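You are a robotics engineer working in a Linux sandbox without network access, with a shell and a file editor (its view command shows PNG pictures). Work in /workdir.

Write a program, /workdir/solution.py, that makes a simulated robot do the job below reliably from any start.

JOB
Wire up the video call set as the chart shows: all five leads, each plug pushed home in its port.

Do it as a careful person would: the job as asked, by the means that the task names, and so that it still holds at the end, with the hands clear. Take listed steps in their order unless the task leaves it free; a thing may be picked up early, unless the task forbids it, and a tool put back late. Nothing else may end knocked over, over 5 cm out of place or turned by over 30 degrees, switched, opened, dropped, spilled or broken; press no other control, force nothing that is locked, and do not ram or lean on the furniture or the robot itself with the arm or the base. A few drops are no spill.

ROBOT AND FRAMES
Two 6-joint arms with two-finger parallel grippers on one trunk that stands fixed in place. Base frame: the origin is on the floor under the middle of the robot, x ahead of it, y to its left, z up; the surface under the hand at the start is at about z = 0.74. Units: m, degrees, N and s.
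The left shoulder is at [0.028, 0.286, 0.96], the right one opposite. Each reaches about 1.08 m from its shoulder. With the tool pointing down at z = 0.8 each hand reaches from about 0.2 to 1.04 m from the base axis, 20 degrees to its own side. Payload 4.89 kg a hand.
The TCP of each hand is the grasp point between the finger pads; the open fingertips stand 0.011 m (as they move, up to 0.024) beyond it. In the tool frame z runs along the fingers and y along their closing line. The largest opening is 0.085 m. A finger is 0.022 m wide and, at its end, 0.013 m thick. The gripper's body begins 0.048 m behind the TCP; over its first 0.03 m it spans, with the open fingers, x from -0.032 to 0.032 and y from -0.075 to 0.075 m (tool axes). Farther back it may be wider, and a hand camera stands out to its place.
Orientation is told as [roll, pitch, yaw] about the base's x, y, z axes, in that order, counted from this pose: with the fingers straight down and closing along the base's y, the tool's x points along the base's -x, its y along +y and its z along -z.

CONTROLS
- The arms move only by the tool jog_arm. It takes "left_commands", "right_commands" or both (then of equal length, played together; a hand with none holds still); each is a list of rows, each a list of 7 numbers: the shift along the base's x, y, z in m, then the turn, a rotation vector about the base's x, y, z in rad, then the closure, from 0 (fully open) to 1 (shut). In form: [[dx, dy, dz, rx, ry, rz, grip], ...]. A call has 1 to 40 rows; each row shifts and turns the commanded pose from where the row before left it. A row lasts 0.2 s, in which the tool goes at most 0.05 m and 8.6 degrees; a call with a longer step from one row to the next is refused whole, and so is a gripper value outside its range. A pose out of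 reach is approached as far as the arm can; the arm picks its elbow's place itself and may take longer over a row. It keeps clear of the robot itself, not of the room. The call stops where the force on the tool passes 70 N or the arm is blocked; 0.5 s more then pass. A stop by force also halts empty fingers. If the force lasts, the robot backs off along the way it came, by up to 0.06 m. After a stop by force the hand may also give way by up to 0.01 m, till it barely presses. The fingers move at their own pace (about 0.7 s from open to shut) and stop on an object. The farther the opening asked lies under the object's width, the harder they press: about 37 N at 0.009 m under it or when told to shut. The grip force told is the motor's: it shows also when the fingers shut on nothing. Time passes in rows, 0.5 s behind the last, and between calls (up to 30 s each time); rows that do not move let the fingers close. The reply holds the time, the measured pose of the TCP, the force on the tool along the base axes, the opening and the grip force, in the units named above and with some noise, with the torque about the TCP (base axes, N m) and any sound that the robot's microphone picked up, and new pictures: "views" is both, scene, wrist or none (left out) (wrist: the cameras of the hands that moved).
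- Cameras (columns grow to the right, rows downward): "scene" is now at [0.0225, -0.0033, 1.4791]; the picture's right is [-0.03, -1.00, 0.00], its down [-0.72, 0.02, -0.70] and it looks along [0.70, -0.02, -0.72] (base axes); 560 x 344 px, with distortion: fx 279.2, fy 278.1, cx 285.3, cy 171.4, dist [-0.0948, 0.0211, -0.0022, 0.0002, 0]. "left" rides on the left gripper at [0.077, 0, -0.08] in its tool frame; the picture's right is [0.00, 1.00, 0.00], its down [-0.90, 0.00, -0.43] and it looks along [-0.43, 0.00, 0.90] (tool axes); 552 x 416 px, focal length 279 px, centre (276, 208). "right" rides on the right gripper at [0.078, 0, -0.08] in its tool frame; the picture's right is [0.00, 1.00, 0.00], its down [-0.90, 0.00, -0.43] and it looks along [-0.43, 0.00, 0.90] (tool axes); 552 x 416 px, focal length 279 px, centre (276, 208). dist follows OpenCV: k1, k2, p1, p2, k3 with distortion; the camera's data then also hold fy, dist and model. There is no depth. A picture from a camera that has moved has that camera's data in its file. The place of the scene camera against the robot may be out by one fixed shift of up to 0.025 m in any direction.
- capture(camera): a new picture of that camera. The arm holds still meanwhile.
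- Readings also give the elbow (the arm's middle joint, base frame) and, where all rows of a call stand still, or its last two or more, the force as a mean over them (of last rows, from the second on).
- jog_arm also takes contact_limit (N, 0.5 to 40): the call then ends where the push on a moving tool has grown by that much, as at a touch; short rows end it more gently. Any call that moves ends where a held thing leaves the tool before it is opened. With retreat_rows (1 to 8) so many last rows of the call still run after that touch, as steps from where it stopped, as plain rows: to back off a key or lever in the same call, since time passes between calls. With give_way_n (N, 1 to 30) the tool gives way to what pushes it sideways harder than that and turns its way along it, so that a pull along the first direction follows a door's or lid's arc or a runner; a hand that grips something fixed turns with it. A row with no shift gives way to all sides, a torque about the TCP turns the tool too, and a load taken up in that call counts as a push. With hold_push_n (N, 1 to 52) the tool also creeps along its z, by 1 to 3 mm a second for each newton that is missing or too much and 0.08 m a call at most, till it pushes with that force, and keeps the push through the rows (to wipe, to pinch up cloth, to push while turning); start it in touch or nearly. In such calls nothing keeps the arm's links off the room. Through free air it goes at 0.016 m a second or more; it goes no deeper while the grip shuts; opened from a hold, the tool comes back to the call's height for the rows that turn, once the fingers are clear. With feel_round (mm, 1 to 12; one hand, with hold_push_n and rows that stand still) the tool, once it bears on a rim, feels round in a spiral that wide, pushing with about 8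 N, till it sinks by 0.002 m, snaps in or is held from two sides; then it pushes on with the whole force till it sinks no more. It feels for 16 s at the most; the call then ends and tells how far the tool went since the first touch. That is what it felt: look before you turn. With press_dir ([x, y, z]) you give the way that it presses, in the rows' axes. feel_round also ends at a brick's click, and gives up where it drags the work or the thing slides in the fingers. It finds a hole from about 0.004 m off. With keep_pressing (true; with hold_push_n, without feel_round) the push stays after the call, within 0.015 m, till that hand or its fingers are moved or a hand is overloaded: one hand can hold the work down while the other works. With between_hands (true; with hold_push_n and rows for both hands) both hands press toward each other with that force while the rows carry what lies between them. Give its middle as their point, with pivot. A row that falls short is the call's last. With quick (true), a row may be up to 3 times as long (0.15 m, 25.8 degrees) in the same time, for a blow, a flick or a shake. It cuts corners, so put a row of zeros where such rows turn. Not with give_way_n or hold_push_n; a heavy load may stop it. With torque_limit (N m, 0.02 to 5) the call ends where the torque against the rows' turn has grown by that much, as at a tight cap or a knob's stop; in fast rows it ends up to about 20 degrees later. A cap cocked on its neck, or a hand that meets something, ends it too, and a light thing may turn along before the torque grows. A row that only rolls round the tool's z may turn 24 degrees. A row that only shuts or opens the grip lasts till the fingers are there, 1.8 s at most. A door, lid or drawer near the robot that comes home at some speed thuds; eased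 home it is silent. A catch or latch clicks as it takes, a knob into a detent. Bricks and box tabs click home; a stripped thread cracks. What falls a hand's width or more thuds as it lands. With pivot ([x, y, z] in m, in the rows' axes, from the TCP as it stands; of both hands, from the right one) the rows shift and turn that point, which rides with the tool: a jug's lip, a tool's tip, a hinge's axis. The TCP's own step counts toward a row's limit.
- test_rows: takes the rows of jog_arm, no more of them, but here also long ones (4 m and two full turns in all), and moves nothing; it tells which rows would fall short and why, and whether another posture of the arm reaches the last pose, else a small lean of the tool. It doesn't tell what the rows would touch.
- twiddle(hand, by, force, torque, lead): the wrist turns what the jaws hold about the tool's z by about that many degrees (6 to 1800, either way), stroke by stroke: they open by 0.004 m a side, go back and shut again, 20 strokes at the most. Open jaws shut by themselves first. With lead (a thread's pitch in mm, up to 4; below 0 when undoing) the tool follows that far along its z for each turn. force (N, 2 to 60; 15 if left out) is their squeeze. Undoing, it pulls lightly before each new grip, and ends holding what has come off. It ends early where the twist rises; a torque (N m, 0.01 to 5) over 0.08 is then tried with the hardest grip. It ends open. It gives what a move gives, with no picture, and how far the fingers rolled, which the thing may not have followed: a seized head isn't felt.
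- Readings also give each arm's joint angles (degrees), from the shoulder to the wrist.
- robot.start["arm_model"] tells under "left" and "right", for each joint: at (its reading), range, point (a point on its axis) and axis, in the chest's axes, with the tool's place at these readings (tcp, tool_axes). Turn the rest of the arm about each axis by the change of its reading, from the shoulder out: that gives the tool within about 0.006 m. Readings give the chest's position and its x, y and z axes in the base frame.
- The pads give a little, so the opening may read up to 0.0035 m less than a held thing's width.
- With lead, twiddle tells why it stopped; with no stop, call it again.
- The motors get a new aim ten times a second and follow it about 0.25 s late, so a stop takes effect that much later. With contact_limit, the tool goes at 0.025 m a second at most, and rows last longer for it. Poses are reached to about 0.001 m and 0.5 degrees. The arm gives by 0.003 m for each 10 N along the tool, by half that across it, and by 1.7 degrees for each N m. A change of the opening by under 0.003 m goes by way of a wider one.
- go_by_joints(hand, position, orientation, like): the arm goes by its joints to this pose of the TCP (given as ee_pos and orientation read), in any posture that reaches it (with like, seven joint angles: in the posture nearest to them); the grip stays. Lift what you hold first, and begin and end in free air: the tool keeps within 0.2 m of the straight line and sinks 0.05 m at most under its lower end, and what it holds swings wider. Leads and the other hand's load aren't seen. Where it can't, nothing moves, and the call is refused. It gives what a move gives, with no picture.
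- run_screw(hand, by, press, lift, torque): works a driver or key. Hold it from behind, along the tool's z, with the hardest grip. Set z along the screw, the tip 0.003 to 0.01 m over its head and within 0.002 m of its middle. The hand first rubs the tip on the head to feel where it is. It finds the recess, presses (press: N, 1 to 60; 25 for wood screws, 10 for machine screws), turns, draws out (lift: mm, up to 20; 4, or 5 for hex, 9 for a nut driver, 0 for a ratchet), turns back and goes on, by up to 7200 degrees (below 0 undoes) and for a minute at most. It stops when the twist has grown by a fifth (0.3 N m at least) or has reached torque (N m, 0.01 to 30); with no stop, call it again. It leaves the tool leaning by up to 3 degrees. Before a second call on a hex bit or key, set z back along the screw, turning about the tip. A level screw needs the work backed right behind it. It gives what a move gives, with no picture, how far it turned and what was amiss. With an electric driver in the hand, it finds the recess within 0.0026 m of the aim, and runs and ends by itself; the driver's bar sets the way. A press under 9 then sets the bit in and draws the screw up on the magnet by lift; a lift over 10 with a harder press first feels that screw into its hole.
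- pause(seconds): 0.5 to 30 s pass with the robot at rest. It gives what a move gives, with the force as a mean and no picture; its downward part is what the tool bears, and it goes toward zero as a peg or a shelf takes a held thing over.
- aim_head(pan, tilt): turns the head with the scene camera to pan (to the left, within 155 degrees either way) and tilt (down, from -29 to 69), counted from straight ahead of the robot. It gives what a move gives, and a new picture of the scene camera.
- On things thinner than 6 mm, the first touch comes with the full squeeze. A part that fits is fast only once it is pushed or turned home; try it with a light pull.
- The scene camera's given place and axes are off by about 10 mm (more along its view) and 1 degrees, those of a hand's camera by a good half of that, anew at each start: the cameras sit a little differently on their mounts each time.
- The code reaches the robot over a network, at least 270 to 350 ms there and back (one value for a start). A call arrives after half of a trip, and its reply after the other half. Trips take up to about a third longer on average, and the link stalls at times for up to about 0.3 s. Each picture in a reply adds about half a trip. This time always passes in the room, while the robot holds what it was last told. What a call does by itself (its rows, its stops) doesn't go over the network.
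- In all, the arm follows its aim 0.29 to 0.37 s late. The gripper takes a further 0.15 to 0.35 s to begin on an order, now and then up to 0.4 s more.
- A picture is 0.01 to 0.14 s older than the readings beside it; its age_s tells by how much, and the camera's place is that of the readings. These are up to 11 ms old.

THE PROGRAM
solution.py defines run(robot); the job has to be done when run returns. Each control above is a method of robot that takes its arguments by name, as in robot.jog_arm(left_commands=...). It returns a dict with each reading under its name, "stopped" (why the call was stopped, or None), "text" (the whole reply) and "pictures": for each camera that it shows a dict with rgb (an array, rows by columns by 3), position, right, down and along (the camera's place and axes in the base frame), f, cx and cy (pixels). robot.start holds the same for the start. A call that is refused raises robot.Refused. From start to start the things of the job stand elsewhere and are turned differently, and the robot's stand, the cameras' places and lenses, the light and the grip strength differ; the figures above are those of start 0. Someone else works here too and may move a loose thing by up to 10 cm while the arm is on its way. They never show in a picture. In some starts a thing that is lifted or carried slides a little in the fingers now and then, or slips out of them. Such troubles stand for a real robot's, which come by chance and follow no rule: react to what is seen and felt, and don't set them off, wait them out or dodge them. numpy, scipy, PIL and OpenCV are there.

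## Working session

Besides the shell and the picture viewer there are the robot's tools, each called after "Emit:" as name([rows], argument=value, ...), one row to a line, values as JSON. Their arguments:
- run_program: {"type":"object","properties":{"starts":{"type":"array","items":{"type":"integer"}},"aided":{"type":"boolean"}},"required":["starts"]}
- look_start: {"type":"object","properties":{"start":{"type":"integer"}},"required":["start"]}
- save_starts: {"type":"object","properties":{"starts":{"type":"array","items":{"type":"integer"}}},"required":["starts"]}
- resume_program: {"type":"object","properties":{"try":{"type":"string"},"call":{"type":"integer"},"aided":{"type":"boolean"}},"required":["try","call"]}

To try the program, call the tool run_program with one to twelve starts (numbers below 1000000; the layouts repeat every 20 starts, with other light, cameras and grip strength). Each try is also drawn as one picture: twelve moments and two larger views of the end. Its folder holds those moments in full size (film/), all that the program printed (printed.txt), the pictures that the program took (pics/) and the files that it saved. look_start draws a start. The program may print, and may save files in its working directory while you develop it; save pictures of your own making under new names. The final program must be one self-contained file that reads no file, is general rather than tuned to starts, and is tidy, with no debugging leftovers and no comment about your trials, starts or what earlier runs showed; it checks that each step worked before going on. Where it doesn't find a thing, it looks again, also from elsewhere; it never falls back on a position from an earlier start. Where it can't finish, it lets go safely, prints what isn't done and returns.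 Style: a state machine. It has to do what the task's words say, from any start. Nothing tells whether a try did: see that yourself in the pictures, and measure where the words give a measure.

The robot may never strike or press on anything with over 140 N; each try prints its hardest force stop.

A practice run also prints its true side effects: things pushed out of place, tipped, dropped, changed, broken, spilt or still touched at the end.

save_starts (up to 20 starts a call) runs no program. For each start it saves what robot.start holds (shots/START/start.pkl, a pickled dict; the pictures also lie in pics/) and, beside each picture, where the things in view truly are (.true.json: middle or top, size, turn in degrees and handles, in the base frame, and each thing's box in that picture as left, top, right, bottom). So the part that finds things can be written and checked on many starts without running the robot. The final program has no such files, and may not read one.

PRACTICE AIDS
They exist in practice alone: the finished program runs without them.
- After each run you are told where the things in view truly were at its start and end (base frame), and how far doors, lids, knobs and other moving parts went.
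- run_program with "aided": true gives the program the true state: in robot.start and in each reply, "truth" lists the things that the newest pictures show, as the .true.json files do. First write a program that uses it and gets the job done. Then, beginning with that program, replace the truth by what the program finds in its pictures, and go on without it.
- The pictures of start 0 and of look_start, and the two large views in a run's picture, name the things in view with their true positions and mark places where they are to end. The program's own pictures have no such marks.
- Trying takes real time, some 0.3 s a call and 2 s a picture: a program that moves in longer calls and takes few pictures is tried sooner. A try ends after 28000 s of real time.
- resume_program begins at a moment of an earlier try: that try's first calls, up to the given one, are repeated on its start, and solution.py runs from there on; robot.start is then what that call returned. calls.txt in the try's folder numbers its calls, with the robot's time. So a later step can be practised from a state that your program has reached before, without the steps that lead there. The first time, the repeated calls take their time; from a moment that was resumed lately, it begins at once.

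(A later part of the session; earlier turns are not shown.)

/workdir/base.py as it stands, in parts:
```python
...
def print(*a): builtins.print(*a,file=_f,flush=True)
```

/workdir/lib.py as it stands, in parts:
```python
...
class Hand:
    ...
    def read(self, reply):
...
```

Emit:
run_program(starts=[40,42,43,44,45,46,47,48,49,50,51,52], aided=true)

```text
start 40: the program ran to its end; ended at 640 s after 280 calls; force stops 0; side effects: none; picture: runs/021_start40/film.png
truly, at the start (base frame, m): green lead middle [0.584, 0.083, 0.742]; green plug middle [0.715, 0.106, 0.745], turned -93.0 degrees; green plug middle [0.713, 0.032, 0.745], turned -103.0 degrees; red lead middle [0.645, 0.259, 0.742]; red plug middle [0.774, 0.23, 0.745], turned -116.0 degrees; red plug middle [0.748, 0.176, 0.745], turned -116.0 degrees; blue lead middle [0.659, 0.049, 0.743]; blue plug middle [0.787, 0.071, 0.745], turned -89.0 degrees; blue plug middle [0.79, 0.012, 0.745], turned -95.0 degrees; yellow lead middle [0.574, -0.235, 0.743]; yellow plug middle [0.703, -0.19, 0.746], turned -84.0 degrees; yellow plug middle [0.704, -0.25, 0.746], turned -78.0 degrees; white lead middle [0.679, -0.21, 0.742]; white plug middle [0.801, -0.165, 0.746], turned -84.0 degrees; white plug middle [0.812, -0.224, 0.746], turned -83.0 degrees; power supply middle [0.67, 0.4, 0.781], turned 0.0 degrees
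truly, at the end (base frame, m): green lead middle [0.731, 0.151, 0.755]; green plug middle [0.853, 0.092, 0.77], turned -90.0 degrees; red lead middle [0.725, 0.116, 0.755]; red plug middle [0.849, 0.176, 0.771], turned -90.0 degrees; red plug middle [0.849, 0.032, 0.77], turned -90.0 degrees; blue lead middle [0.723, -0.072, 0.754]; blue plug middle [0.85, -0.028, 0.77], turned -90.0 degrees; blue plug middle [0.851, -0.108, 0.77], turned -90.0 degrees; yellow lead middle [0.727, -0.248, 0.753]; yellow plug middle [0.854, -0.168, 0.77], turned -90.0 degrees; yellow plug middle [0.854, -0.308, 0.77], turned -90.0 degrees; white lead middle [0.728, -0.274, 0.754]; white plug middle [0.851, -0.228, 0.769], turned -90.0 degrees; white plug middle [0.851, -0.368, 0.77], turned -91.0 degrees; power supply middle [0.67, 0.4, 0.781], turned 0.0 degrees; blue drive middle [0.76, -0.54, 0.748], turned -94.0 degrees
All five leads are plugged in.

start 42: the program ran to its end; ended at 533 s after 229 calls; force stops 0; side effects: none; picture: runs/021_start42/film.png
truly, at the start (base frame, m): green lead middle [0.495, 0.186, 0.742]; green plug middle [0.622, 0.235, 0.745], turned -85.0 degrees; green plug middle [0.627, 0.175, 0.745], turned -85.0 degrees; red lead middle [0.369, 0.253, 0.742]; red plug middle [0.496, 0.291, 0.745], turned -86.0 degrees; red plug middle [0.5, 0.231, 0.745], turned -86.0 degrees; blue lead middle [0.455, -0.021, 0.742]; blue plug middle [0.574, 0.049, 0.745], turned -72.0 degrees; blue plug middle [0.582, -0.011, 0.745], turned -70.0 degrees; yellow lead middle [0.492, -0.169, 0.742]; yellow plug middle [0.631, -0.173, 0.746], turned -117.0 degrees; yellow plug middle [0.604, -0.227, 0.746], turned -117.0 degrees; white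 lead middle [0.414, -0.1, 0.743]; white plug middle [0.538, -0.068, 0.746], turned -89.0 degrees; white plug middle [0.549, -0.125, 0.746], turned -92.0 degrees; power supply middle [0.47, 0.5, 0.781], turned 0.0 degrees
truly, at the end (base frame, m): green lead middle [0.535, 0.242, 0.754]; green plug middle [0.653, 0.358, 0.77], turned -90.0 degrees; green plug middle [0.653, 0.192, 0.77], turned -90.0 degrees; red lead middle [0.524, 0.209, 0.754]; red plug middle [0.649, 0.276, 0.77], turned -90.0 degrees; red plug middle [0.649, 0.132, 0.77], turned -90.0 degrees; blue lead middle [0.523, 0.037, 0.754]; blue plug middle [0.65, 0.072, 0.77], turned -90.0 degrees; blue plug middle [0.65, -0.008, 0.77], turned -90.0 degrees; yellow lead middle [0.532, -0.169, 0.753]; yellow plug middle [0.653, -0.068, 0.77], turned -90.0 degrees; yellow plug middle [0.654, -0.208, 0.77], turned -90.0 degrees; white lead middle [0.525, -0.193, 0.754]; white plug middle [0.651, -0.128, 0.77], turned -90.0 degrees; white plug middle [0.651, -0.268, 0.77], turned -91.0 degrees; power supply middle [0.47, 0.5, 0.781], turned 0.0 degrees
All five leads are plugged in.

start 43: the program ran to its end; ended at 533 s after 226 calls; force stops 0; side effects: none; picture: runs/021_start43/film.png
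truly, at the start (base frame, m): green lead middle [0.61, 0.212, 0.742]; green plug middle [0.744, 0.226, 0.745], turned -97.0 degrees; green plug middle [0.737, 0.167, 0.745], turned -97.0 degrees; red lead middle [0.622, 0.363, 0.742]; red plug middle [0.736, 0.43, 0.745], turned -73.0 degrees; red plug middle [0.754, 0.373, 0.745], turned -73.0 degrees; blue lead middle [0.66, -0.042, 0.743]; blue plug middle [0.752, 0.046, 0.745], turned -64.0 degrees; blue plug middle [0.791, -0.001, 0.745], turned -59.0 degrees; yellow lead middle [0.652, -0.228, 0.742]; yellow plug middle [0.767, -0.158, 0.746], turned -71.0 degrees; yellow plug middle [0.787, -0.215, 0.746], turned -72.0 degrees; white lead middle [0.545, -0.101, 0.742]; white plug middle [0.659, -0.033, 0.746], turned -71.0 degrees; white plug middle [0.677, -0.09, 0.746], turned -72.0 degrees; power supply middle [0.62, 0.55, 0.781], turned 0.0 degrees
truly, at the end (base frame, m): green lead middle [0.677, 0.316, 0.754]; green plug middle [0.803, 0.242, 0.77], turned -90.0 degrees; red lead middle [0.682, 0.286, 0.753]; red plug middle [0.799, 0.326, 0.77], turned -90.0 degrees; red plug middle [0.799, 0.182, 0.77], turned -90.0 degrees; blue lead middle [0.673, 0.087, 0.754]; blue plug middle [0.8, 0.122, 0.77], turned -90.0 degrees; blue plug middle [0.8, 0.042, 0.77], turned -90.0 degrees; yellow lead middle [0.679, -0.111, 0.752]; yellow plug middle [0.804, -0.018, 0.77], turned -90.0 degrees; yellow plug middle [0.804, -0.158, 0.77], turned -90.0 degrees; white lead middle [0.675, -0.138, 0.754]; white plug middle [0.801, -0.078, 0.77], turned -90.0 degrees; white plug middle [0.801, -0.218, 0.77], turned -90.0 degrees; power supply middle [0.62, 0.55, 0.781], turned 0.0 degrees; blue drive middle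 [0.71, -0.39, 0.748], turned -94.0 degrees
All five leads are plugged in.

start 44: the program ran to its end; ended at 560 s after 239 calls; force stops 0; side effects: none; picture: runs/021_start44/film.png
truly, at the start (base frame, m): green lead middle [0.597, 0.093, 0.742]; green plug middle [0.689, 0.055, 0.745], turned -89.0 degrees; green plug middle [0.691, -0.005, 0.745], turned -89.0 degrees; red lead middle [0.53, 0.268, 0.742]; red plug middle [0.662, 0.286, 0.745], turned -96.0 degrees; red plug middle [0.656, 0.226, 0.745], turned -96.0 degrees; blue lead middle [0.478, 0.036, 0.742]; blue plug middle [0.61, 0.054, 0.745], turned -95.0 degrees; blue plug middle [0.604, -0.006, 0.745], turned -95.0 degrees; yellow lead middle [0.455, -0.297, 0.742]; yellow plug middle [0.555, -0.207, 0.746], turned -61.0 degrees; yellow plug middle [0.585, -0.259, 0.746], turned -61.0 degrees; white lead middle [0.591, -0.168, 0.742]; white plug middle [0.707, -0.153, 0.746], turned -75.0 degrees; white plug middle [0.723, -0.211, 0.746], turned -75.0 degrees; power supply middle [0.57, 0.45, 0.781], turned 0.0 degrees
truly, at the end (base frame, m): green lead middle [0.641, 0.257, 0.755]; green plug middle [0.753, 0.308, 0.77], turned -90.0 degrees; green plug middle [0.753, 0.142, 0.77], turned -90.0 degrees; red lead middle [0.624, 0.154, 0.753]; red plug middle [0.749, 0.226, 0.77], turned -90.0 degrees; red plug middle [0.749, 0.082, 0.77], turned -90.0 degrees; blue lead middle [0.623, -0.023, 0.754]; blue plug middle [0.75, 0.022, 0.77], turned -90.0 degrees; blue plug middle [0.75, -0.058, 0.77], turned -90.0 degrees; yellow lead middle [0.625, -0.187, 0.754]; yellow plug middle [0.753, -0.118, 0.77], turned -90.0 degrees; yellow plug middle [0.753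, -0.258, 0.77], turned -90.0 degrees; white lead middle [0.636, -0.21, 0.754]; white plug middle [0.751, -0.178, 0.77], turned -90.0 degrees; white plug middle [0.751, -0.318, 0.77], turned -90.0 degrees; power supply middle [0.57, 0.45, 0.781], turned 0.0 degrees
All five leads are plugged in.

start 45: the program ran to its end; ended at 542 s after 235 calls; force stops 0; side effects: none; picture: runs/021_start45/film.png
truly, at the start (base frame, m): green lead middle [0.603, 0.125, 0.742]; green plug middle [0.723, 0.184, 0.745], turned -74.0 degrees; green plug middle [0.739, 0.127, 0.745], turned -78.0 degrees; red lead middle [0.576, 0.217, 0.742]; red plug middle [0.674, 0.308, 0.745], turned -57.0 degrees; red plug middle [0.703, 0.255, 0.745], turned -60.0 degrees; blue lead middle [0.653, 0.04, 0.742]; blue plug middle [0.782, 0.072, 0.745], turned -89.0 degrees; blue plug middle [0.783, 0.012, 0.745], turned -89.0 degrees; yellow lead middle [0.534, -0.199, 0.742]; yellow plug middle [0.668, -0.186, 0.746], turned -97.0 degrees; yellow plug middle [0.66, -0.245, 0.746], turned -97.0 degrees; white lead middle [0.69, -0.118, 0.742]; white plug middle [0.789, -0.033, 0.746], turned -58.0 degrees; white plug middle [0.821, -0.084, 0.746], turned -58.0 degrees; power supply middle [0.67, 0.5, 0.781], turned 0.0 degrees
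truly, at the end (base frame, m): green lead middle [0.734, 0.245, 0.754]; green plug middle [0.853, 0.358, 0.77], turned -90.0 degrees; green plug middle [0.853, 0.192, 0.77], turned -90.0 degrees; red lead middle [0.725, 0.211, 0.755]; red plug middle [0.849, 0.276, 0.771], turned -90.0 degrees; red plug middle [0.849, 0.132, 0.77], turned -90.0 degrees; blue lead middle [0.723, 0.027, 0.754]; blue plug middle [0.85, 0.072, 0.77], turned -90.0 degrees; blue plug middle [0.851, -0.008, 0.77], turned -90.0 degrees; yellow lead middle [0.726, -0.144, 0.754]; yellow plug middle [0.853, -0.068, 0.77], turned -90.0 degrees; yellow plug middle [0.853, -0.208, 0.77], turned -90.0 degrees; white lead middle [0.73, -0.171, 0.753]; white plug middle [0.851, -0.128, 0.77], turned -90.0 degrees; white plug middle [0.851, -0.268, 0.77], turned -90.0 degrees; power supply middle [0.67, 0.5, 0.781], turned 0.0 degrees
All five leads are plugged in.

start 46: the program ran to its end; ended at 542 s after 230 calls; force stops 0; side effects: none; picture: runs/021_start46/film.png
truly, at the start (base frame, m): green lead middle [0.513, 0.099, 0.742]; green plug middle [0.639, 0.051, 0.745], turned -124.0 degrees; green plug middle [0.605, 0.001, 0.745], turned -124.0 degrees; red lead middle [0.539, 0.227, 0.742]; red plug middle [0.671, 0.209, 0.745], turned -111.0 degrees; red plug middle [0.649, 0.153, 0.745], turned -111.0 degrees; blue lead middle [0.53, -0.035, 0.742]; blue plug middle [0.657, -0.075, 0.745], turned -121.0 degrees; blue plug middle [0.626, -0.127, 0.745], turned -121.0 degrees; yellow lead middle [0.546, -0.364, 0.742]; yellow plug middle [0.678, -0.341, 0.746], turned -93.0 degrees; yellow plug middle [0.675, -0.401, 0.746], turned -93.0 degrees;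 white lead middle [0.468, -0.237, 0.742]; white plug middle [0.598, -0.21, 0.746], turned -91.0 degrees; white plug middle [0.597, -0.27, 0.746], turned -91.0 degrees; power supply middle [0.57, 0.35, 0.781], turned 0.0 degrees
truly, at the end (base frame, m): green lead middle [0.627, 0.116, 0.754]; green plug middle [0.753, 0.208, 0.77], turned -90.0 degrees; green plug middle [0.753, 0.042, 0.77], turned -90.0 degrees; red lead middle [0.632, 0.086, 0.753]; red plug middle [0.749, 0.126, 0.77], turned -90.0 degrees; red plug middle [0.749, -0.018, 0.77], turned -90.0 degrees; blue lead middle [0.623, -0.123, 0.754]; blue plug middle [0.751, -0.078, 0.77], turned -90.0 degrees; blue plug middle [0.751, -0.158, 0.77], turned -90.0 degrees; yellow lead middle [0.626, -0.293, 0.754]; yellow plug middle [0.753, -0.218, 0.77], turned -90.0 degrees; yellow plug middle [0.753, -0.358, 0.77], turned -90.0 degrees; white lead middle [0.632, -0.317, 0.752]; white plug middle [0.751, -0.278, 0.77], turned -90.0 degrees; white plug middle [0.751, -0.418, 0.77], turned -90.0 degrees; power supply middle [0.57, 0.35, 0.781], turned 0.0 degrees
All five leads are plugged in.

start 47: the program ran to its end; ended at 568 s after 235 calls; force stops 0; side effects: none; picture: runs/021_start47/film.png
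truly, at the start (base frame, m): green lead middle [0.565, 0.191, 0.742]; green plug middle [0.695, 0.227, 0.745], turned -87.0 degrees; green plug middle [0.698, 0.167, 0.745], turned -87.0 degrees; red lead middle [0.63, 0.38, 0.742]; red plug middle [0.762, 0.372, 0.745], turned -107.0 degrees; red plug middle [0.745, 0.314, 0.745], turned -107.0 degrees; blue lead middle [0.648, 0.032, 0.742]; blue plug middle [0.773, 0.075, 0.745], turned -84.0 degrees; blue plug middle [0.78, 0.015, 0.745], turned -84.0 degrees; yellow lead middle [0.638, -0.186, 0.742]; yellow plug middle [0.764, -0.234, 0.746], turned -124.0 degrees; yellow plug middle [0.731, -0.284, 0.746], turned -124.0 degrees; white lead middle [0.605, -0.047, 0.742]; white plug middle [0.735, -0.021, 0.746], turned -92.0 degrees; white plug middle [0.733, -0.081, 0.746], turned -92.0 degrees; orange drive middle [0.56, -0.44, 0.748], turned -87.0 degrees
truly, at the end (base frame, m): green lead middle [0.677, 0.265, 0.754]; green plug middle [0.803, 0.358, 0.77], turned -90.0 degrees; green plug middle [0.803, 0.192, 0.77], turned -90.0 degrees; red lead middle [0.682, 0.236, 0.753]; red plug middle [0.799, 0.276, 0.769], turned -90.0 degrees; red plug middle [0.799, 0.132, 0.77], turned -90.0 degrees; blue lead middle [0.673, 0.027, 0.754]; blue plug middle [0.801, 0.072, 0.77], turned -90.0 degrees; blue plug middle [0.8, -0.008, 0.77], turned -90.0 degrees; yellow lead middle [0.678, -0.159, 0.752]; yellow plug middle [0.804, -0.068, 0.77], turned -90.0 degrees; yellow plug middle [0.804, -0.208, 0.77], turned -90.0 degrees; white lead middle [0.675, -0.185, 0.754]; white plug middle [0.801, -0.128, 0.77], turned -90.0 degrees; white plug middle [0.801, -0.268, 0.769], turned -90.0 degrees; power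 supply middle [0.62, 0.5, 0.781], turned 0.0 degrees
All five leads are plugged in.

start 48: the program ran to its end; ended at 752 s after 323 calls; force stops 0; side effects: none; picture: runs/021_start48/film.png
truly, at the start (base frame, m): green lead middle [0.563, -0.01, 0.743]; green plug middle [0.667, 0.078, 0.745], turned -63.0 degrees; green plug middle [0.693, 0.022, 0.745], turned -62.0 degrees; red lead middle [0.623, 0.117, 0.742]; red plug middle [0.722, 0.204, 0.745], turned -62.0 degrees; red plug middle [0.75, 0.152, 0.745], turned -62.0 degrees; blue lead middle [0.585, -0.081, 0.743]; blue plug middle [0.714, -0.05, 0.745], turned -87.0 degrees; blue plug middle [0.715, -0.107, 0.745], turned -90.0 degrees; yellow lead middle [0.655, -0.439, 0.742]; yellow plug middle [0.751, -0.344, 0.746], turned -58.0 degrees; yellow plug middle [0.783, -0.395, 0.746], turned -58.0 degrees; white lead middle [0.635, -0.213, 0.742]; white plug middle [0.764, -0.183, 0.746], turned -90.0 degrees; white plug middle [0.764, -0.243, 0.746], turned -90.0 degrees; power supply middle [0.62, 0.4, 0.781], turned 0.0 degrees
truly, at the end (base frame, m): green lead middle [0.681, 0.15, 0.755]; green plug middle [0.803, 0.258, 0.77], turned -90.0 degrees; green plug middle [0.803, 0.092, 0.77], turned -90.0 degrees; red lead middle [0.675, 0.115, 0.753]; red plug middle [0.799, 0.176, 0.77], turned -90.0 degrees; red plug middle [0.799, 0.032, 0.77], turned -90.0 degrees; blue lead middle [0.673, -0.07, 0.753]; blue plug middle [0.8, -0.028, 0.771], turned -90.0 degrees; blue plug middle [0.8, -0.107, 0.77], turned -90.0 degrees; yellow lead middle [0.68, -0.261, 0.753]; yellow plug middle [0.804, -0.167, 0.77], turned -90.0 degrees; yellow plug middle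 [0.804, -0.308, 0.77], turned -90.0 degrees; white lead middle [0.675, -0.288, 0.755]; white plug middle [0.801, -0.228, 0.77], turned -90.0 degrees; white plug middle [0.801, -0.368, 0.77], turned -90.0 degrees; power supply middle [0.62, 0.4, 0.781], turned 0.0 degrees
All five leads are plugged in.

start 49: the program ran to its end; ended at 638 s after 272 calls; force stops 0; side effects: none; picture: runs/021_start49/film.png
truly, at the start (base frame, m): green lead middle [0.641, 0.12, 0.742]; green plug middle [0.74, 0.213, 0.745], turned -59.0 degrees; green plug middle [0.769, 0.161, 0.745], turned -60.0 degrees; red lead middle [0.523, 0.271, 0.742]; red plug middle [0.654, 0.29, 0.745], turned -95.0 degrees; red plug middle [0.649, 0.23, 0.745], turned -95.0 degrees; blue lead middle [0.542, 0.041, 0.743]; blue plug middle [0.67, 0.052, 0.745], turned -97.0 degrees; blue plug middle [0.672, 0.006, 0.745], turned -94.0 degrees; yellow lead middle [0.51, -0.201, 0.742]; yellow plug middle [0.629, -0.139, 0.746], turned -75.0 degrees; yellow plug middle [0.645, -0.197, 0.746], turned -75.0 degrees; white lead middle [0.648, -0.059, 0.742]; white plug middle [0.778, -0.032, 0.746], turned -91.0 degrees; white plug middle [0.776, -0.092, 0.746], turned -91.0 degrees; power supply middle [0.62, 0.45, 0.781], turned 0.0 degrees
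truly, at the end (base frame, m): green lead middle [0.687, 0.19, 0.754]; green plug middle [0.803, 0.142, 0.77], turned -90.0 degrees; red lead middle [0.674, 0.156, 0.755]; red plug middle [0.799, 0.226, 0.771], turned -90.0 degrees; red plug middle [0.799, 0.082, 0.77], turned -91.0 degrees; blue lead middle [0.673, -0.023, 0.754]; blue plug middle [0.801, 0.022, 0.77], turned -90.0 degrees; blue plug middle [0.801, -0.058, 0.77], turned -90.0 degrees; yellow lead middle [0.676, -0.195, 0.753]; yellow plug middle [0.804, -0.118, 0.77], turned -90.0 degrees; yellow plug middle [0.803, -0.258, 0.771], turned -90.0 degrees; white lead middle [0.675, -0.244, 0.753]; white plug middle [0.801, -0.178, 0.77], turned -90.0 degrees; white plug middle [0.801, -0.318, 0.77], turned -90.0 degrees; power supply middle [0.62, 0.45, 0.781], turned 0.0 degrees; blue drive middle [0.71, -0.49, 0.748], turned -94.0 degrees
truly, parts that move: green mailer left inner wall turns from 90 (shut) to 0 (open) degrees: 0 at the start, 0 to 0 on the way, 0 at the end
All five leads are plugged in.

start 50: the program ran to its end; ended at 513 s after 231 calls; force stops 0; side effects: none; picture: runs/021_start50/film.png
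truly, at the start (base frame, m): green lead middle [0.663, 0.074, 0.742]; green plug middle [0.789, 0.124, 0.745], turned -115.0 degrees; green plug middle [0.764, 0.069, 0.745], turned -115.0 degrees; red lead middle [0.565, 0.132, 0.742]; red plug middle [0.693, 0.165, 0.745], turned -88.0 degrees; red plug middle [0.695, 0.105, 0.745], turned -88.0 degrees; blue lead middle [0.593, -0.128, 0.742]; blue plug middle [0.724, -0.108, 0.745], turned -94.0 degrees; blue plug middle [0.72, -0.167, 0.745], turned -94.0 degrees; yellow lead middle [0.511, -0.382, 0.742]; yellow plug middle [0.626, -0.312, 0.746], turned -72.0 degrees; yellow plug middle [0.645, -0.369, 0.746], turned -72.0 degrees; white lead middle [0.518, -0.277, 0.742]; white plug middle [0.629, -0.205, 0.746], turned -70.0 degrees; white plug middle [0.65, -0.261, 0.746], turned -70.0 degrees; power supply middle [0.62, 0.35, 0.781], turned 0.0 degrees
truly, at the end (base frame, m): green lead middle [0.7, 0.078, 0.755]; green plug middle [0.803, 0.208, 0.77], turned -90.0 degrees; green plug middle [0.803, 0.042, 0.77], turned -90.0 degrees; red lead middle [0.674, 0.053, 0.754]; red plug middle [0.799, 0.126, 0.77], turned -90.0 degrees; red plug middle [0.799, -0.018, 0.77], turned -90.0 degrees; blue lead middle [0.673, -0.113, 0.754]; blue plug middle [0.8, -0.078, 0.77], turned -90.0 degrees; blue plug middle [0.8, -0.158, 0.77], turned -90.0 degrees; yellow lead middle [0.679, -0.312, 0.753]; yellow plug middle [0.803, -0.218, 0.77], turned -90.0 degrees; yellow plug middle [0.804, -0.358, 0.77], turned -90.0 degrees; white lead middle [0.675, -0.338, 0.755]; white plug middle [0.801, -0.278, 0.77], turned -90.0 degrees; white plug middle [0.801, -0.418, 0.77], turned -90.0 degrees; power supply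 middle [0.62, 0.35, 0.781], turned 0.0 degrees
All five leads are plugged in.

start 51: the program ran to its end; ended at 610 s after 263 calls; force stops 0; side effects: none; picture: runs/021_start51/film.png
truly, at the start (base frame, m): green lead middle [0.376, -0.019, 0.761]; green plug middle [0.505, 0.03, 0.745], turned 117.0 degrees; green plug middle [0.491, -0.073, 0.745], turned 39.0 degrees; red lead middle [0.486, 0.203, 0.742]; red plug middle [0.614, 0.166, 0.745], turned -119.0 degrees; red plug middle [0.584, 0.114, 0.745], turned -119.0 degrees; blue lead middle [0.498, -0.176, 0.742]; blue plug middle [0.614, -0.112, 0.745], turned -76.0 degrees; blue plug middle [0.631, -0.17, 0.745], turned -74.0 degrees; yellow lead middle [0.42, -0.407, 0.742]; yellow plug middle [0.553, -0.387, 0.746], turned -94.0 degrees; yellow plug middle [0.548, -0.446, 0.746], turned -94.0 degrees; white lead middle [0.406, -0.102, 0.743]; white plug middle [0.538, -0.098, 0.746], turned -100.0 degrees; white plug middle [0.527, -0.157, 0.747], turned -104.0 degrees; processor middle [0.715, 0.345, 0.761], turned -90.0 degrees
truly, at the end (base frame, m): green lead middle [0.528, 0.118, 0.767]; green plug middle [0.653, 0.208, 0.77], turned -95.0 degrees; green plug middle [0.653, 0.042, 0.77], turned -33.0 degrees; red lead middle [0.53, 0.082, 0.753]; red plug middle [0.649, 0.126, 0.77], turned -90.0 degrees; red plug middle [0.649, -0.018, 0.77], turned -90.0 degrees; blue lead middle [0.523, -0.113, 0.755]; blue plug middle [0.65, -0.078, 0.771], turned -90.0 degrees; blue plug middle [0.651, -0.158, 0.77], turned -90.0 degrees; yellow lead middle [0.526, -0.295, 0.754]; yellow plug middle [0.654, -0.218, 0.77], turned -90.0 degrees; yellow plug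 middle [0.654, -0.358, 0.77], turned -90.0 degrees; white lead middle [0.529, -0.322, 0.753]; white plug middle [0.651, -0.278, 0.77], turned -90.0 degrees; white plug middle [0.65, -0.418, 0.77], turned -91.0 degrees; power supply middle [0.47, 0.35, 0.781], turned 0.0 degrees
All five leads are plugged in.

start 52: the program ran to its end; ended at 555 s after 236 calls; force stops 0; side effects: none; picture: runs/021_start52/film.png
truly, at the start (base frame, m): green lead middle [0.55, 0.355, 0.743]; green plug middle [0.684, 0.346, 0.745], turned -107.0 degrees; green plug middle [0.667, 0.288, 0.745], turned -107.0 degrees; red lead middle [0.471, 0.388, 0.742]; red plug middle [0.603, 0.402, 0.745], turned -97.0 degrees; red plug middle [0.596, 0.342, 0.745], turned -97.0 degrees; blue lead middle [0.538, 0.019, 0.743]; blue plug middle [0.627, 0.116, 0.745], turned -56.0 degrees; blue plug middle [0.663, 0.068, 0.745], turned -58.0 degrees; yellow lead middle [0.437, -0.246, 0.742]; yellow plug middle [0.542, -0.162, 0.746], turned -64.0 degrees; yellow plug middle [0.569, -0.216, 0.746], turned -64.0 degrees; white lead middle [0.531, -0.065, 0.743]; white plug middle [0.656, -0.02, 0.746], turned -82.0 degrees; white plug middle [0.662, -0.079, 0.746], turned -86.0 degrees; power supply middle [0.52, 0.55, 0.781], turned 0.0 degrees
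truly, at the end (base frame, m): green lead middle [0.583, 0.295, 0.753]; green plug middle [0.703, 0.408, 0.77], turned -90.0 degrees; green plug middle [0.703, 0.242, 0.77], turned -90.0 degrees; red lead middle [0.575, 0.263, 0.754]; red plug middle [0.699, 0.326, 0.77], turned -90.0 degrees; red plug middle [0.699, 0.183, 0.77], turned -90.0 degrees; blue lead middle [0.59, 0.033, 0.755]; blue plug middle [0.7, 0.122, 0.77], turned -90.0 degrees; blue plug middle [0.7, 0.042, 0.77], turned -90.0 degrees; yellow lead middle [0.575, -0.089, 0.754]; yellow plug middle [0.703, -0.018, 0.77], turned -90.0 degrees; yellow plug middle [0.704, -0.158, 0.77], turned -90.0 degrees; white lead middle [0.584, -0.114, 0.753]; white plug middle [0.701, -0.078, 0.77], turned -90.0 degrees; white plug middle [0.701, -0.217, 0.77], turned -91.0 degrees; power supply middle [0.52, 0.55, 0.781], turned 0.0 degrees
All five leads are plugged in.
```

```bash
cd /workdir && cp lib.py old/lib_021.py; python3 sum.py 021 | cut -c1-330
```

```text
== 021_start40 [864.9 -68.3 739.1 -0.1] (cpu 14.8)
  ok: 9 7
  #62 p6 y[-138 -162] y19 q0.46 try 1 PULL_CLEAR tilt 0 yaw 11 shift -63 clr 0.0 entry [-12. 16.] 
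      #69 [-197 -178 29] F [-0.6 0. 2.2] w12.6 r 5 LIM | grasp #69-71 w12.4 g0
  #78 p6 y[-135 -168] y29 q0.67 try 2 SET_DOWN tilt 0 yaw 29 shift 6 clr 4.5 entry [-12. 16.] 
      grasp #88-91>SET_DOWN w14.7 g36 | set_down #92-97
  ok: 6se 8 5se 4 0 2 3 1se
      final_check #257-278>FINISH | 10 gaps 
== 021_start42 [664.2 32.4 739.8 0. ] (cpu 15.2)
  ok: 0 2 4 5 3se 1 6 8 9 7
      final_check #206-227>FINISH | 10 gaps 
== 021_start43 [814.6 81.9 739.4 -0.1] (cpu 14.1)
  ok: 3 1 0 2 4 5 6 8 9 7
      final_check #203-224>FINISH | 10 gaps 
== 021_start44 [764.2 -18.8 739.6 -0.3] (cpu 14.6)
  ok: 3 1 0 2 9 7
      overview #129-138 seated 012379
  ok: 5 4 6se 8
      final_check #216-237>FINISH | 10 gaps 2:-1.0
== 021_start45 [864.5 31.8 739.3 0.1] (cpu 15.4)
  ok: 9 7 0 2 5se 4 6 8 3s 1
      final_check #212-233>FINISH | 10 gaps 
== 021_start46 [764.3 -118.5 740. -0. ] (cpu 14.1)
  ok: 9 7 5 4 3 1 0 2 6 8se
      final_check #207-228>FINISH | 10 gaps 
== 021_start47 [814.6 32.2 739.9 0.1] (cpu 13.7)
  ok: 6 8 9se 7 5 4 3 1 0 2se
      final_check #212-233>FINISH | 10 gaps 1:1.0
== 021_start48 [813.7 -68.1 740.2 0.2] (cpu 14.6)
  ok: 0 2 5
  #80 p4 b[-18 107] y-39 q1.04 try 1 PULL_CLEAR tilt 0 yaw -19 shift -83 clr 0.0 entry [-8. -20.] 
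      #87 [-88 154 23] F [-0.5 -0.6 1.5] w11.6 r 5 LIM | grasp #87-92 w12.0 g0
  #97 p2 b[-15 128] y-54 q0.88 try 1 
      #103 [-50 159 43] F [0.3 0.3 0. ] w10.9 heard: pop | unplug #100-103>SET_DOWN | #106 [-114 132 24] F [0.5 0.9 0.8] w10.9 r 14 LIM | set_down #104-110
  #115 p4 b[-104 91] y-45 q1.05 try 1 SET_DOWN tilt 0 yaw -45 shift 6  
      grasp #121-122>SET_DOWN w17.1 g30 | set_down #123-128
  ok: 2 4 3 1s
  #208 p7 w[-50 -115] y-0 q1.05 try 1 SET_DOWN tilt 0 yaw 0 shift -0  
      grasp #214-215>SET_DOWN w12.4 g30 | set_down #216-221
  ok: 6 8 9 7se
      final_check #300-321>FINISH | 10 gaps 
== 021_start49 [815.2 -18.1 739.9 0.1] (cpu 15.4)
  ok: 9 7
  #63 p8 y[-173 -181] y14 q0.98 try 1 CARRY tilt 8 yaw 14 shift -2 clr 4.5 entry [0. -24.] 
      grasp #70-73>CARRY w16.1 g26 | carry #74-76>INSERT w16.1 g25 | #77 [-33 -240 53] F [-1.4 0.6 -1.2] w16.1 r 8 LIM | #79 [-11. -245 59] F [-16.8 0.2 1.5] w14.8 the right tool went since the first touch: [0.0209, -0.0043, 0.0063] | insert #77-94>SET_DOWN at [-37.8 -2.6 0.7] | #97 [-166 -221 53] F [0.5 -0.2 0.2] w14.8 r 9 LIM 
  ok: 8se 6 5 4 0 2 3 1
      final_check #249-270>FINISH | 10 gaps 
== 021_start50 [814.7 -117.6 739.2 0.1] (cpu 15.2)
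  ok: 0 2 4 5 3se 1 6 8 9 7
      final_check #208-229>FINISH | 10 gaps 
== 021_start51 [664. -118.1 740.2 -0.1] (cpu 14.6)
  ok: 9s
      overview #45-52 seated 9
  ok: 7 3 1
  #106 p0 g[-162 147] y19 q1.04 try 1 CARRY tilt 15 yaw 19 shift -2  
      grasp #111-112>CARRY w10.6 g26 | #113 [-168 145 78] F [0.1 0.5 0.4] w0.0 r 7 LEFT | carry #113-113>SET_DOWN w0.0 g20 | set_down #114-115
  ok: 0se 2 4 5 6s 8
      final_check #234-261>FINISH | 10 gaps 0:1.0
== 021_start52 [714.8 82.6 739.8 0.2] (cpu 15.6)
  ok: 9 7 5 4 0 2 6se 8 3 1s
      final_check #213-234>FINISH | 10 gaps 
```

View /workdir/runs/021_start51/film.png

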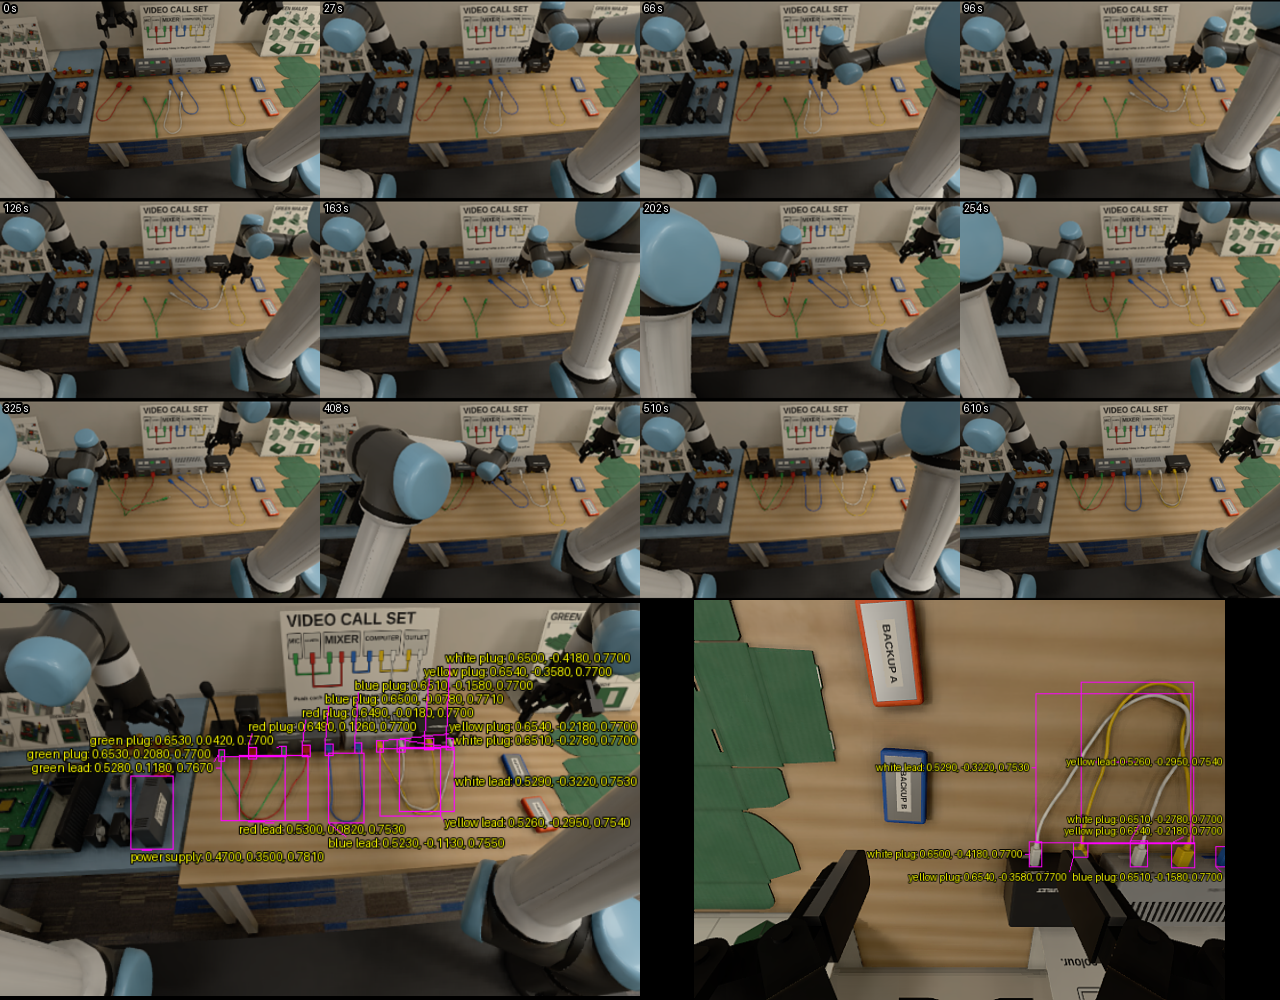

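```bash
cd /workdir && python3 - <<'EOF'
import ast,re,collections
src=open('lib.py').read(); t=ast.parse(src)
names=collections.Counter(n.id for n in ast.walk(t) if isinstance(n,ast.Name) and isinstance(n.ctx,ast.Load))
attrs=collections.Counter(n.attr for n in ast.walk(t) if isinstance(n,ast.Attribute) and isinstance(n.ctx,ast.Load))
for n in ast.walk(t):
    if isinstance(n,(ast.FunctionDef,ast.ClassDef)) and not names[n.name] and not attrs[n.name] and not n.name.startswith('__'): print('unused def',n.name)
    if isinstance(n,(ast.Import,ast.ImportFrom)):
        for a in n.names:
            if not names[a.asname or a.name]: print('unused import',a.name)
    if isinstance(n,ast.Attribute) and isinstance(n.ctx,ast.Store) and not attrs[n.attr]: print('unused attr',n.attr,n.lineno)
    if isinstance(n,ast.FunctionDef):
        loads={m.id for m in ast.walk(n) if isinstance(m,ast.Name) and isinstance(m.ctx,ast.Load)}
        for m in ast.walk(n):
            if isinstance(m,ast.Name) and isinstance(m.ctx,ast.Store) and m.id not in loads and m.id!='_': print('unused local',n.name,m.id)
        for a in n.args.args:
            if a.arg not in loads and a.arg!='self': print('unused arg',n.name,a.arg)
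for n in t.body:
    if isinstance(n,ast.Assign):
        for m in ast.walk(n.targets[0]):
            if isinstance(m,ast.Name) and not names[m.id]: print('unused const',m.id)
L=src.split('\n'); print(len(L),'lines', collections.Counter(min(len(l)//10*10,150) for l in L if len(l)>=120))
for i,l in enumerate(L):
    if len(l)>130: print(i+1,len(l),l.strip()[:170])
EOF
```

```text
unused def survey
unused def overview
unused def inspect
unused def approach
unused def grasp
unused def carry
unused def insert
unused def release
unused def set_down
unused def unplug
unused def pull_clear
unused def final_check
unused def reseat
1328 lines Counter({120: 30, 140: 6, 130: 6})
486 144 tip = view.sample(view.colour(self.name), self.points(box_points((0.004, -0.002, 0), (0.007, 0.002, 0), 0.002) + self.size * AHEAD / 2))
561 136 guesses = [Plug(name, grid[i, j] + heading(yaw) * ahead, turn("z", yaw)) for yaw in range(0, 360, 15) for ahead in (0.0, 0.005)]
635 145 return row.to_base(np.c_[-LOOP_DEPTH * np.sin(angles), right + (left - right) * ramp(np.sin(np.pi / 2 * np.cos(angles)), -1, 1), 0 * angles])
650 142 return np.exp(-(distances / 0.028) ** 2).sum() + 2 * sum(lies_before(row, plug, index) for plug in plugs for index in ports_of(first))
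728 141 bent = [seat(row, index).points(np.linspace((-0.025, 0.0, 0.0), (-0.060, 0.022 * side, -0.004), 8)) for index, side in sides.items()]
791 137 on_sleeve = [Grip(self.row, behind, wrapped(plug.yaw + reversal), 0.0, 2 * SLEEVE_RADIUS, plug.size[2]) for reversal in (0, 180)]
792 132 return self.body_grips((0, 180), (0, 15, 28), (0.0, -0.006, 0.006, -0.012, -0.018)) + list(filter(self.has_room, on_sleeve))
808 145 places = self.row.to_base(box_points((-0.20, np.clip(y - 0.08, -0.35, 0.25), 0.0), (-0.105, np.clip(y + 0.08, -0.27, 0.33), 0.0), 0.005))
1110 140 for yaw, tilt, (back, y, height) in ((0, 0, (0.11, 0.17, 0.17)), (25, 30, (0.10, 0.14, 0.09)), (0, 15, (0.07, 0.17, 0.06))):
1190 131 arrived = hand.is_at(grip.tcp(TRAVEL_HEIGHT) + entry, grip.axes) and self.lower(grip.tcp(grip.hover) + entry, 0.005, 0.003)
1300 135 if not (hand.move(start + 0.3 * way, step=0.001, contact_limit=2.5) and hand.move(start + way, step=0.002, contact_limit=2.5)):
1320 132 faults = [f"port {index + 1} has no {name} plug" if index not in self.seated else f"the plug of port {index + 1} stands out"
```

```bash
cd /workdir && awk 'length>120 {print FILENAME":"FNR": "$0}' src/*.py
```

```text
src/b_view.py:75:                 score = ramp((g - b) / (g + 15), 0.42, 0.66) * ramp(g / (r + 1), 0.6, 0.7) * ramp(r / (g + 1), 0.9, 1.05)
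src/b_view.py:77:                 score = ramp(b / (r + 1), 0.54, 0.64) * ramp(b, 30, 45) * ramp(r / (b + 1), 0.8, 0.95) * (1 - self.fingers())
src/b_view.py:101:                 for y, z in (((half, half + 0.009), (tip - 0.04, tip + MM)), ((half, half + 0.016), (tip - 0.04, tip - 0.007)),
src/c_row.py:36:         """Points of the boxes' fronts and tops, of the webcam, of the microphone and of what stands on the next table."""
src/c_row.py:63:                 total = total + cv2.warpAffine(maps[name], np.float32([[1, 0, -shift[1]], [0, 1, -shift[0]]]), x.shape[::-1])
src/c_row.py:99:             spread = spread + cv2.matchTemplate(image * image, np.ones(u.shape, np.float32), cv2.TM_CCORR) - sum(parts[:3])
src/c_row.py:163:         of_marks = [view.project(row.to_base(np.c_[0.0 * seen[0], places[seen[0]], seen[1]]), errors[view.camera]) - seen[2]
src/d_plug.py:33:                  (-np.r_[half[0] + SLEEVE_LENGTH, SLEEVE_RADIUS, SLEEVE_RADIUS], np.r_[-half[0], SLEEVE_RADIUS, SLEEVE_RADIUS])]
src/d_plug.py:40:         return view.project(points), self.kind.radius * view.camera.focal / np.maximum((points - position) @ axes[:, 2], 0.01)
src/d_plug.py:69:         inner = np.array(np.meshgrid(np.linspace(-0.4, 0.4, 5), (-0.3, 0.0, 0.3), (-0.3, 0.3))).reshape(3, -1).T * self.size
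src/d_plug.py:70:         cable = np.outer(-self.size[0] / 2 - np.linspace(0.008, 0.024, 5), AHEAD) + np.outer((-3, 0, 3), LEFT * MM)[:, None]
src/d_plug.py:79:         tip = view.sample(view.colour(self.name), self.points(box_points((0.004, -0.002, 0), (0.007, 0.002, 0), 0.002) + self.size * AHEAD / 2))
src/d_plug.py:154:         guesses = [Plug(name, grid[i, j] + heading(yaw) * ahead, turn("z", yaw)) for yaw in range(0, 360, 15) for ahead in (0.0, 0.005)]
src/d_plug.py:177:     """How far the farther front corner of the plug in that port stands off the box; None if the view shows no plug there."""
src/e_plan.py:13:     return row.to_base(np.c_[-LOOP_DEPTH * np.sin(angles), right + (left - right) * ramp(np.sin(np.pi / 2 * np.cos(angles)), -1, 1), 0 * angles])
src/e_plan.py:28:         return np.exp(-(distances / 0.028) ** 2).sum() + 2 * sum(lies_before(row, plug, index) for plug in plugs for index in ports_of(first))
src/e_plan.py:82:     """About how far the nearest of the points stays outside the gripper, the space between its fingers and its camera."""
src/e_plan.py:106:         bent = [seat(row, index).points(np.linspace((-0.025, 0.0, 0.0), (-0.060, 0.022 * side, -0.004), 8)) for index, side in sides.items()]
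src/e_plan.py:116:             hand_gap(self.solid, grip.tip(clearance), grip.axes, grip.opening) > MM for clearance in (DEEP, 0.025, 0.06))
src/e_plan.py:163:         return [grip for grip in self.body_grips((0,), (15, 8, 22, 28), (-0.002, 0.0, -0.005)) if self.suits_port(grip, index)]
src/e_plan.py:169:         on_sleeve = [Grip(self.row, behind, wrapped(plug.yaw + reversal), 0.0, 2 * SLEEVE_RADIUS, plug.size[2]) for reversal in (0, 180)]
src/e_plan.py:170:         return self.body_grips((0, 180), (0, 15, 28), (0.0, -0.006, 0.006, -0.012, -0.018)) + list(filter(self.has_room, on_sleeve))
src/e_plan.py:186:         places = self.row.to_base(box_points((-0.20, np.clip(y - 0.08, -0.35, 0.25), 0.0), (-0.105, np.clip(y + 0.08, -0.27, 0.33), 0.0), 0.005))
src/f_hand.py:54:         return np.linalg.norm(self.position - position) < 0.008 and np.linalg.norm(rotation_vector(self.axes @ axes.T)) < 0.04
src/g_job.py:80:         """A picture from straight above a place of the row's frame, or as nearly as the boxes and the microphone allow."""
src/g_job.py:117:             plug.name == other.name and np.linalg.norm(plug.position - other.position) < 0.012 for other in self.mistaken)]
src/g_job.py:178:         """Looks between the hovering fingers and follows the plug if it has shifted; returns whether it can be gripped."""
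src/g_job.py:210:         """Grips a plug that sits in its port, deep and from wide in case it sags or is askew; returns whether it holds."""
src/g_job.py:237:                 for yaw, tilt, (back, y, height) in ((0, 0, (0.11, 0.17, 0.17)), (25, 30, (0.10, 0.14, 0.09)), (0, 15, (0.07, 0.17, 0.06))):
src/g_job.py:276:         """Looks at the plug from above and plans the grip: for the port if there is room, else to bring it into the open."""
src/g_job.py:313:         """Brings the open fingers to just above their place, pushing cables aside, and checks that the plug has stayed."""
src/g_job.py:317:         arrived = hand.is_at(grip.tcp(TRAVEL_HEIGHT) + entry, grip.axes) and self.lower(grip.tcp(grip.hover) + entry, 0.005, 0.003)
src/g_job.py:319:             arrived = hand.move(grip.tcp(grip.hover), step=0.004, contact_limit=5) and hand.move(opening=grip.opening, rest=3)
src/g_job.py:427:         if not (hand.move(start + 0.3 * way, step=0.001, contact_limit=2.5) and hand.move(start + way, step=0.002, contact_limit=2.5)):
src/g_job.py:447:         faults = [f"port {index + 1} has no {name} plug" if index not in self.seated else f"the plug of port {index + 1} stands out"
src/g_job.py:450:         print("Not done (ports counted from the left): " + ", ".join(faults) if faults else "All five leads are plugged in.")
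```

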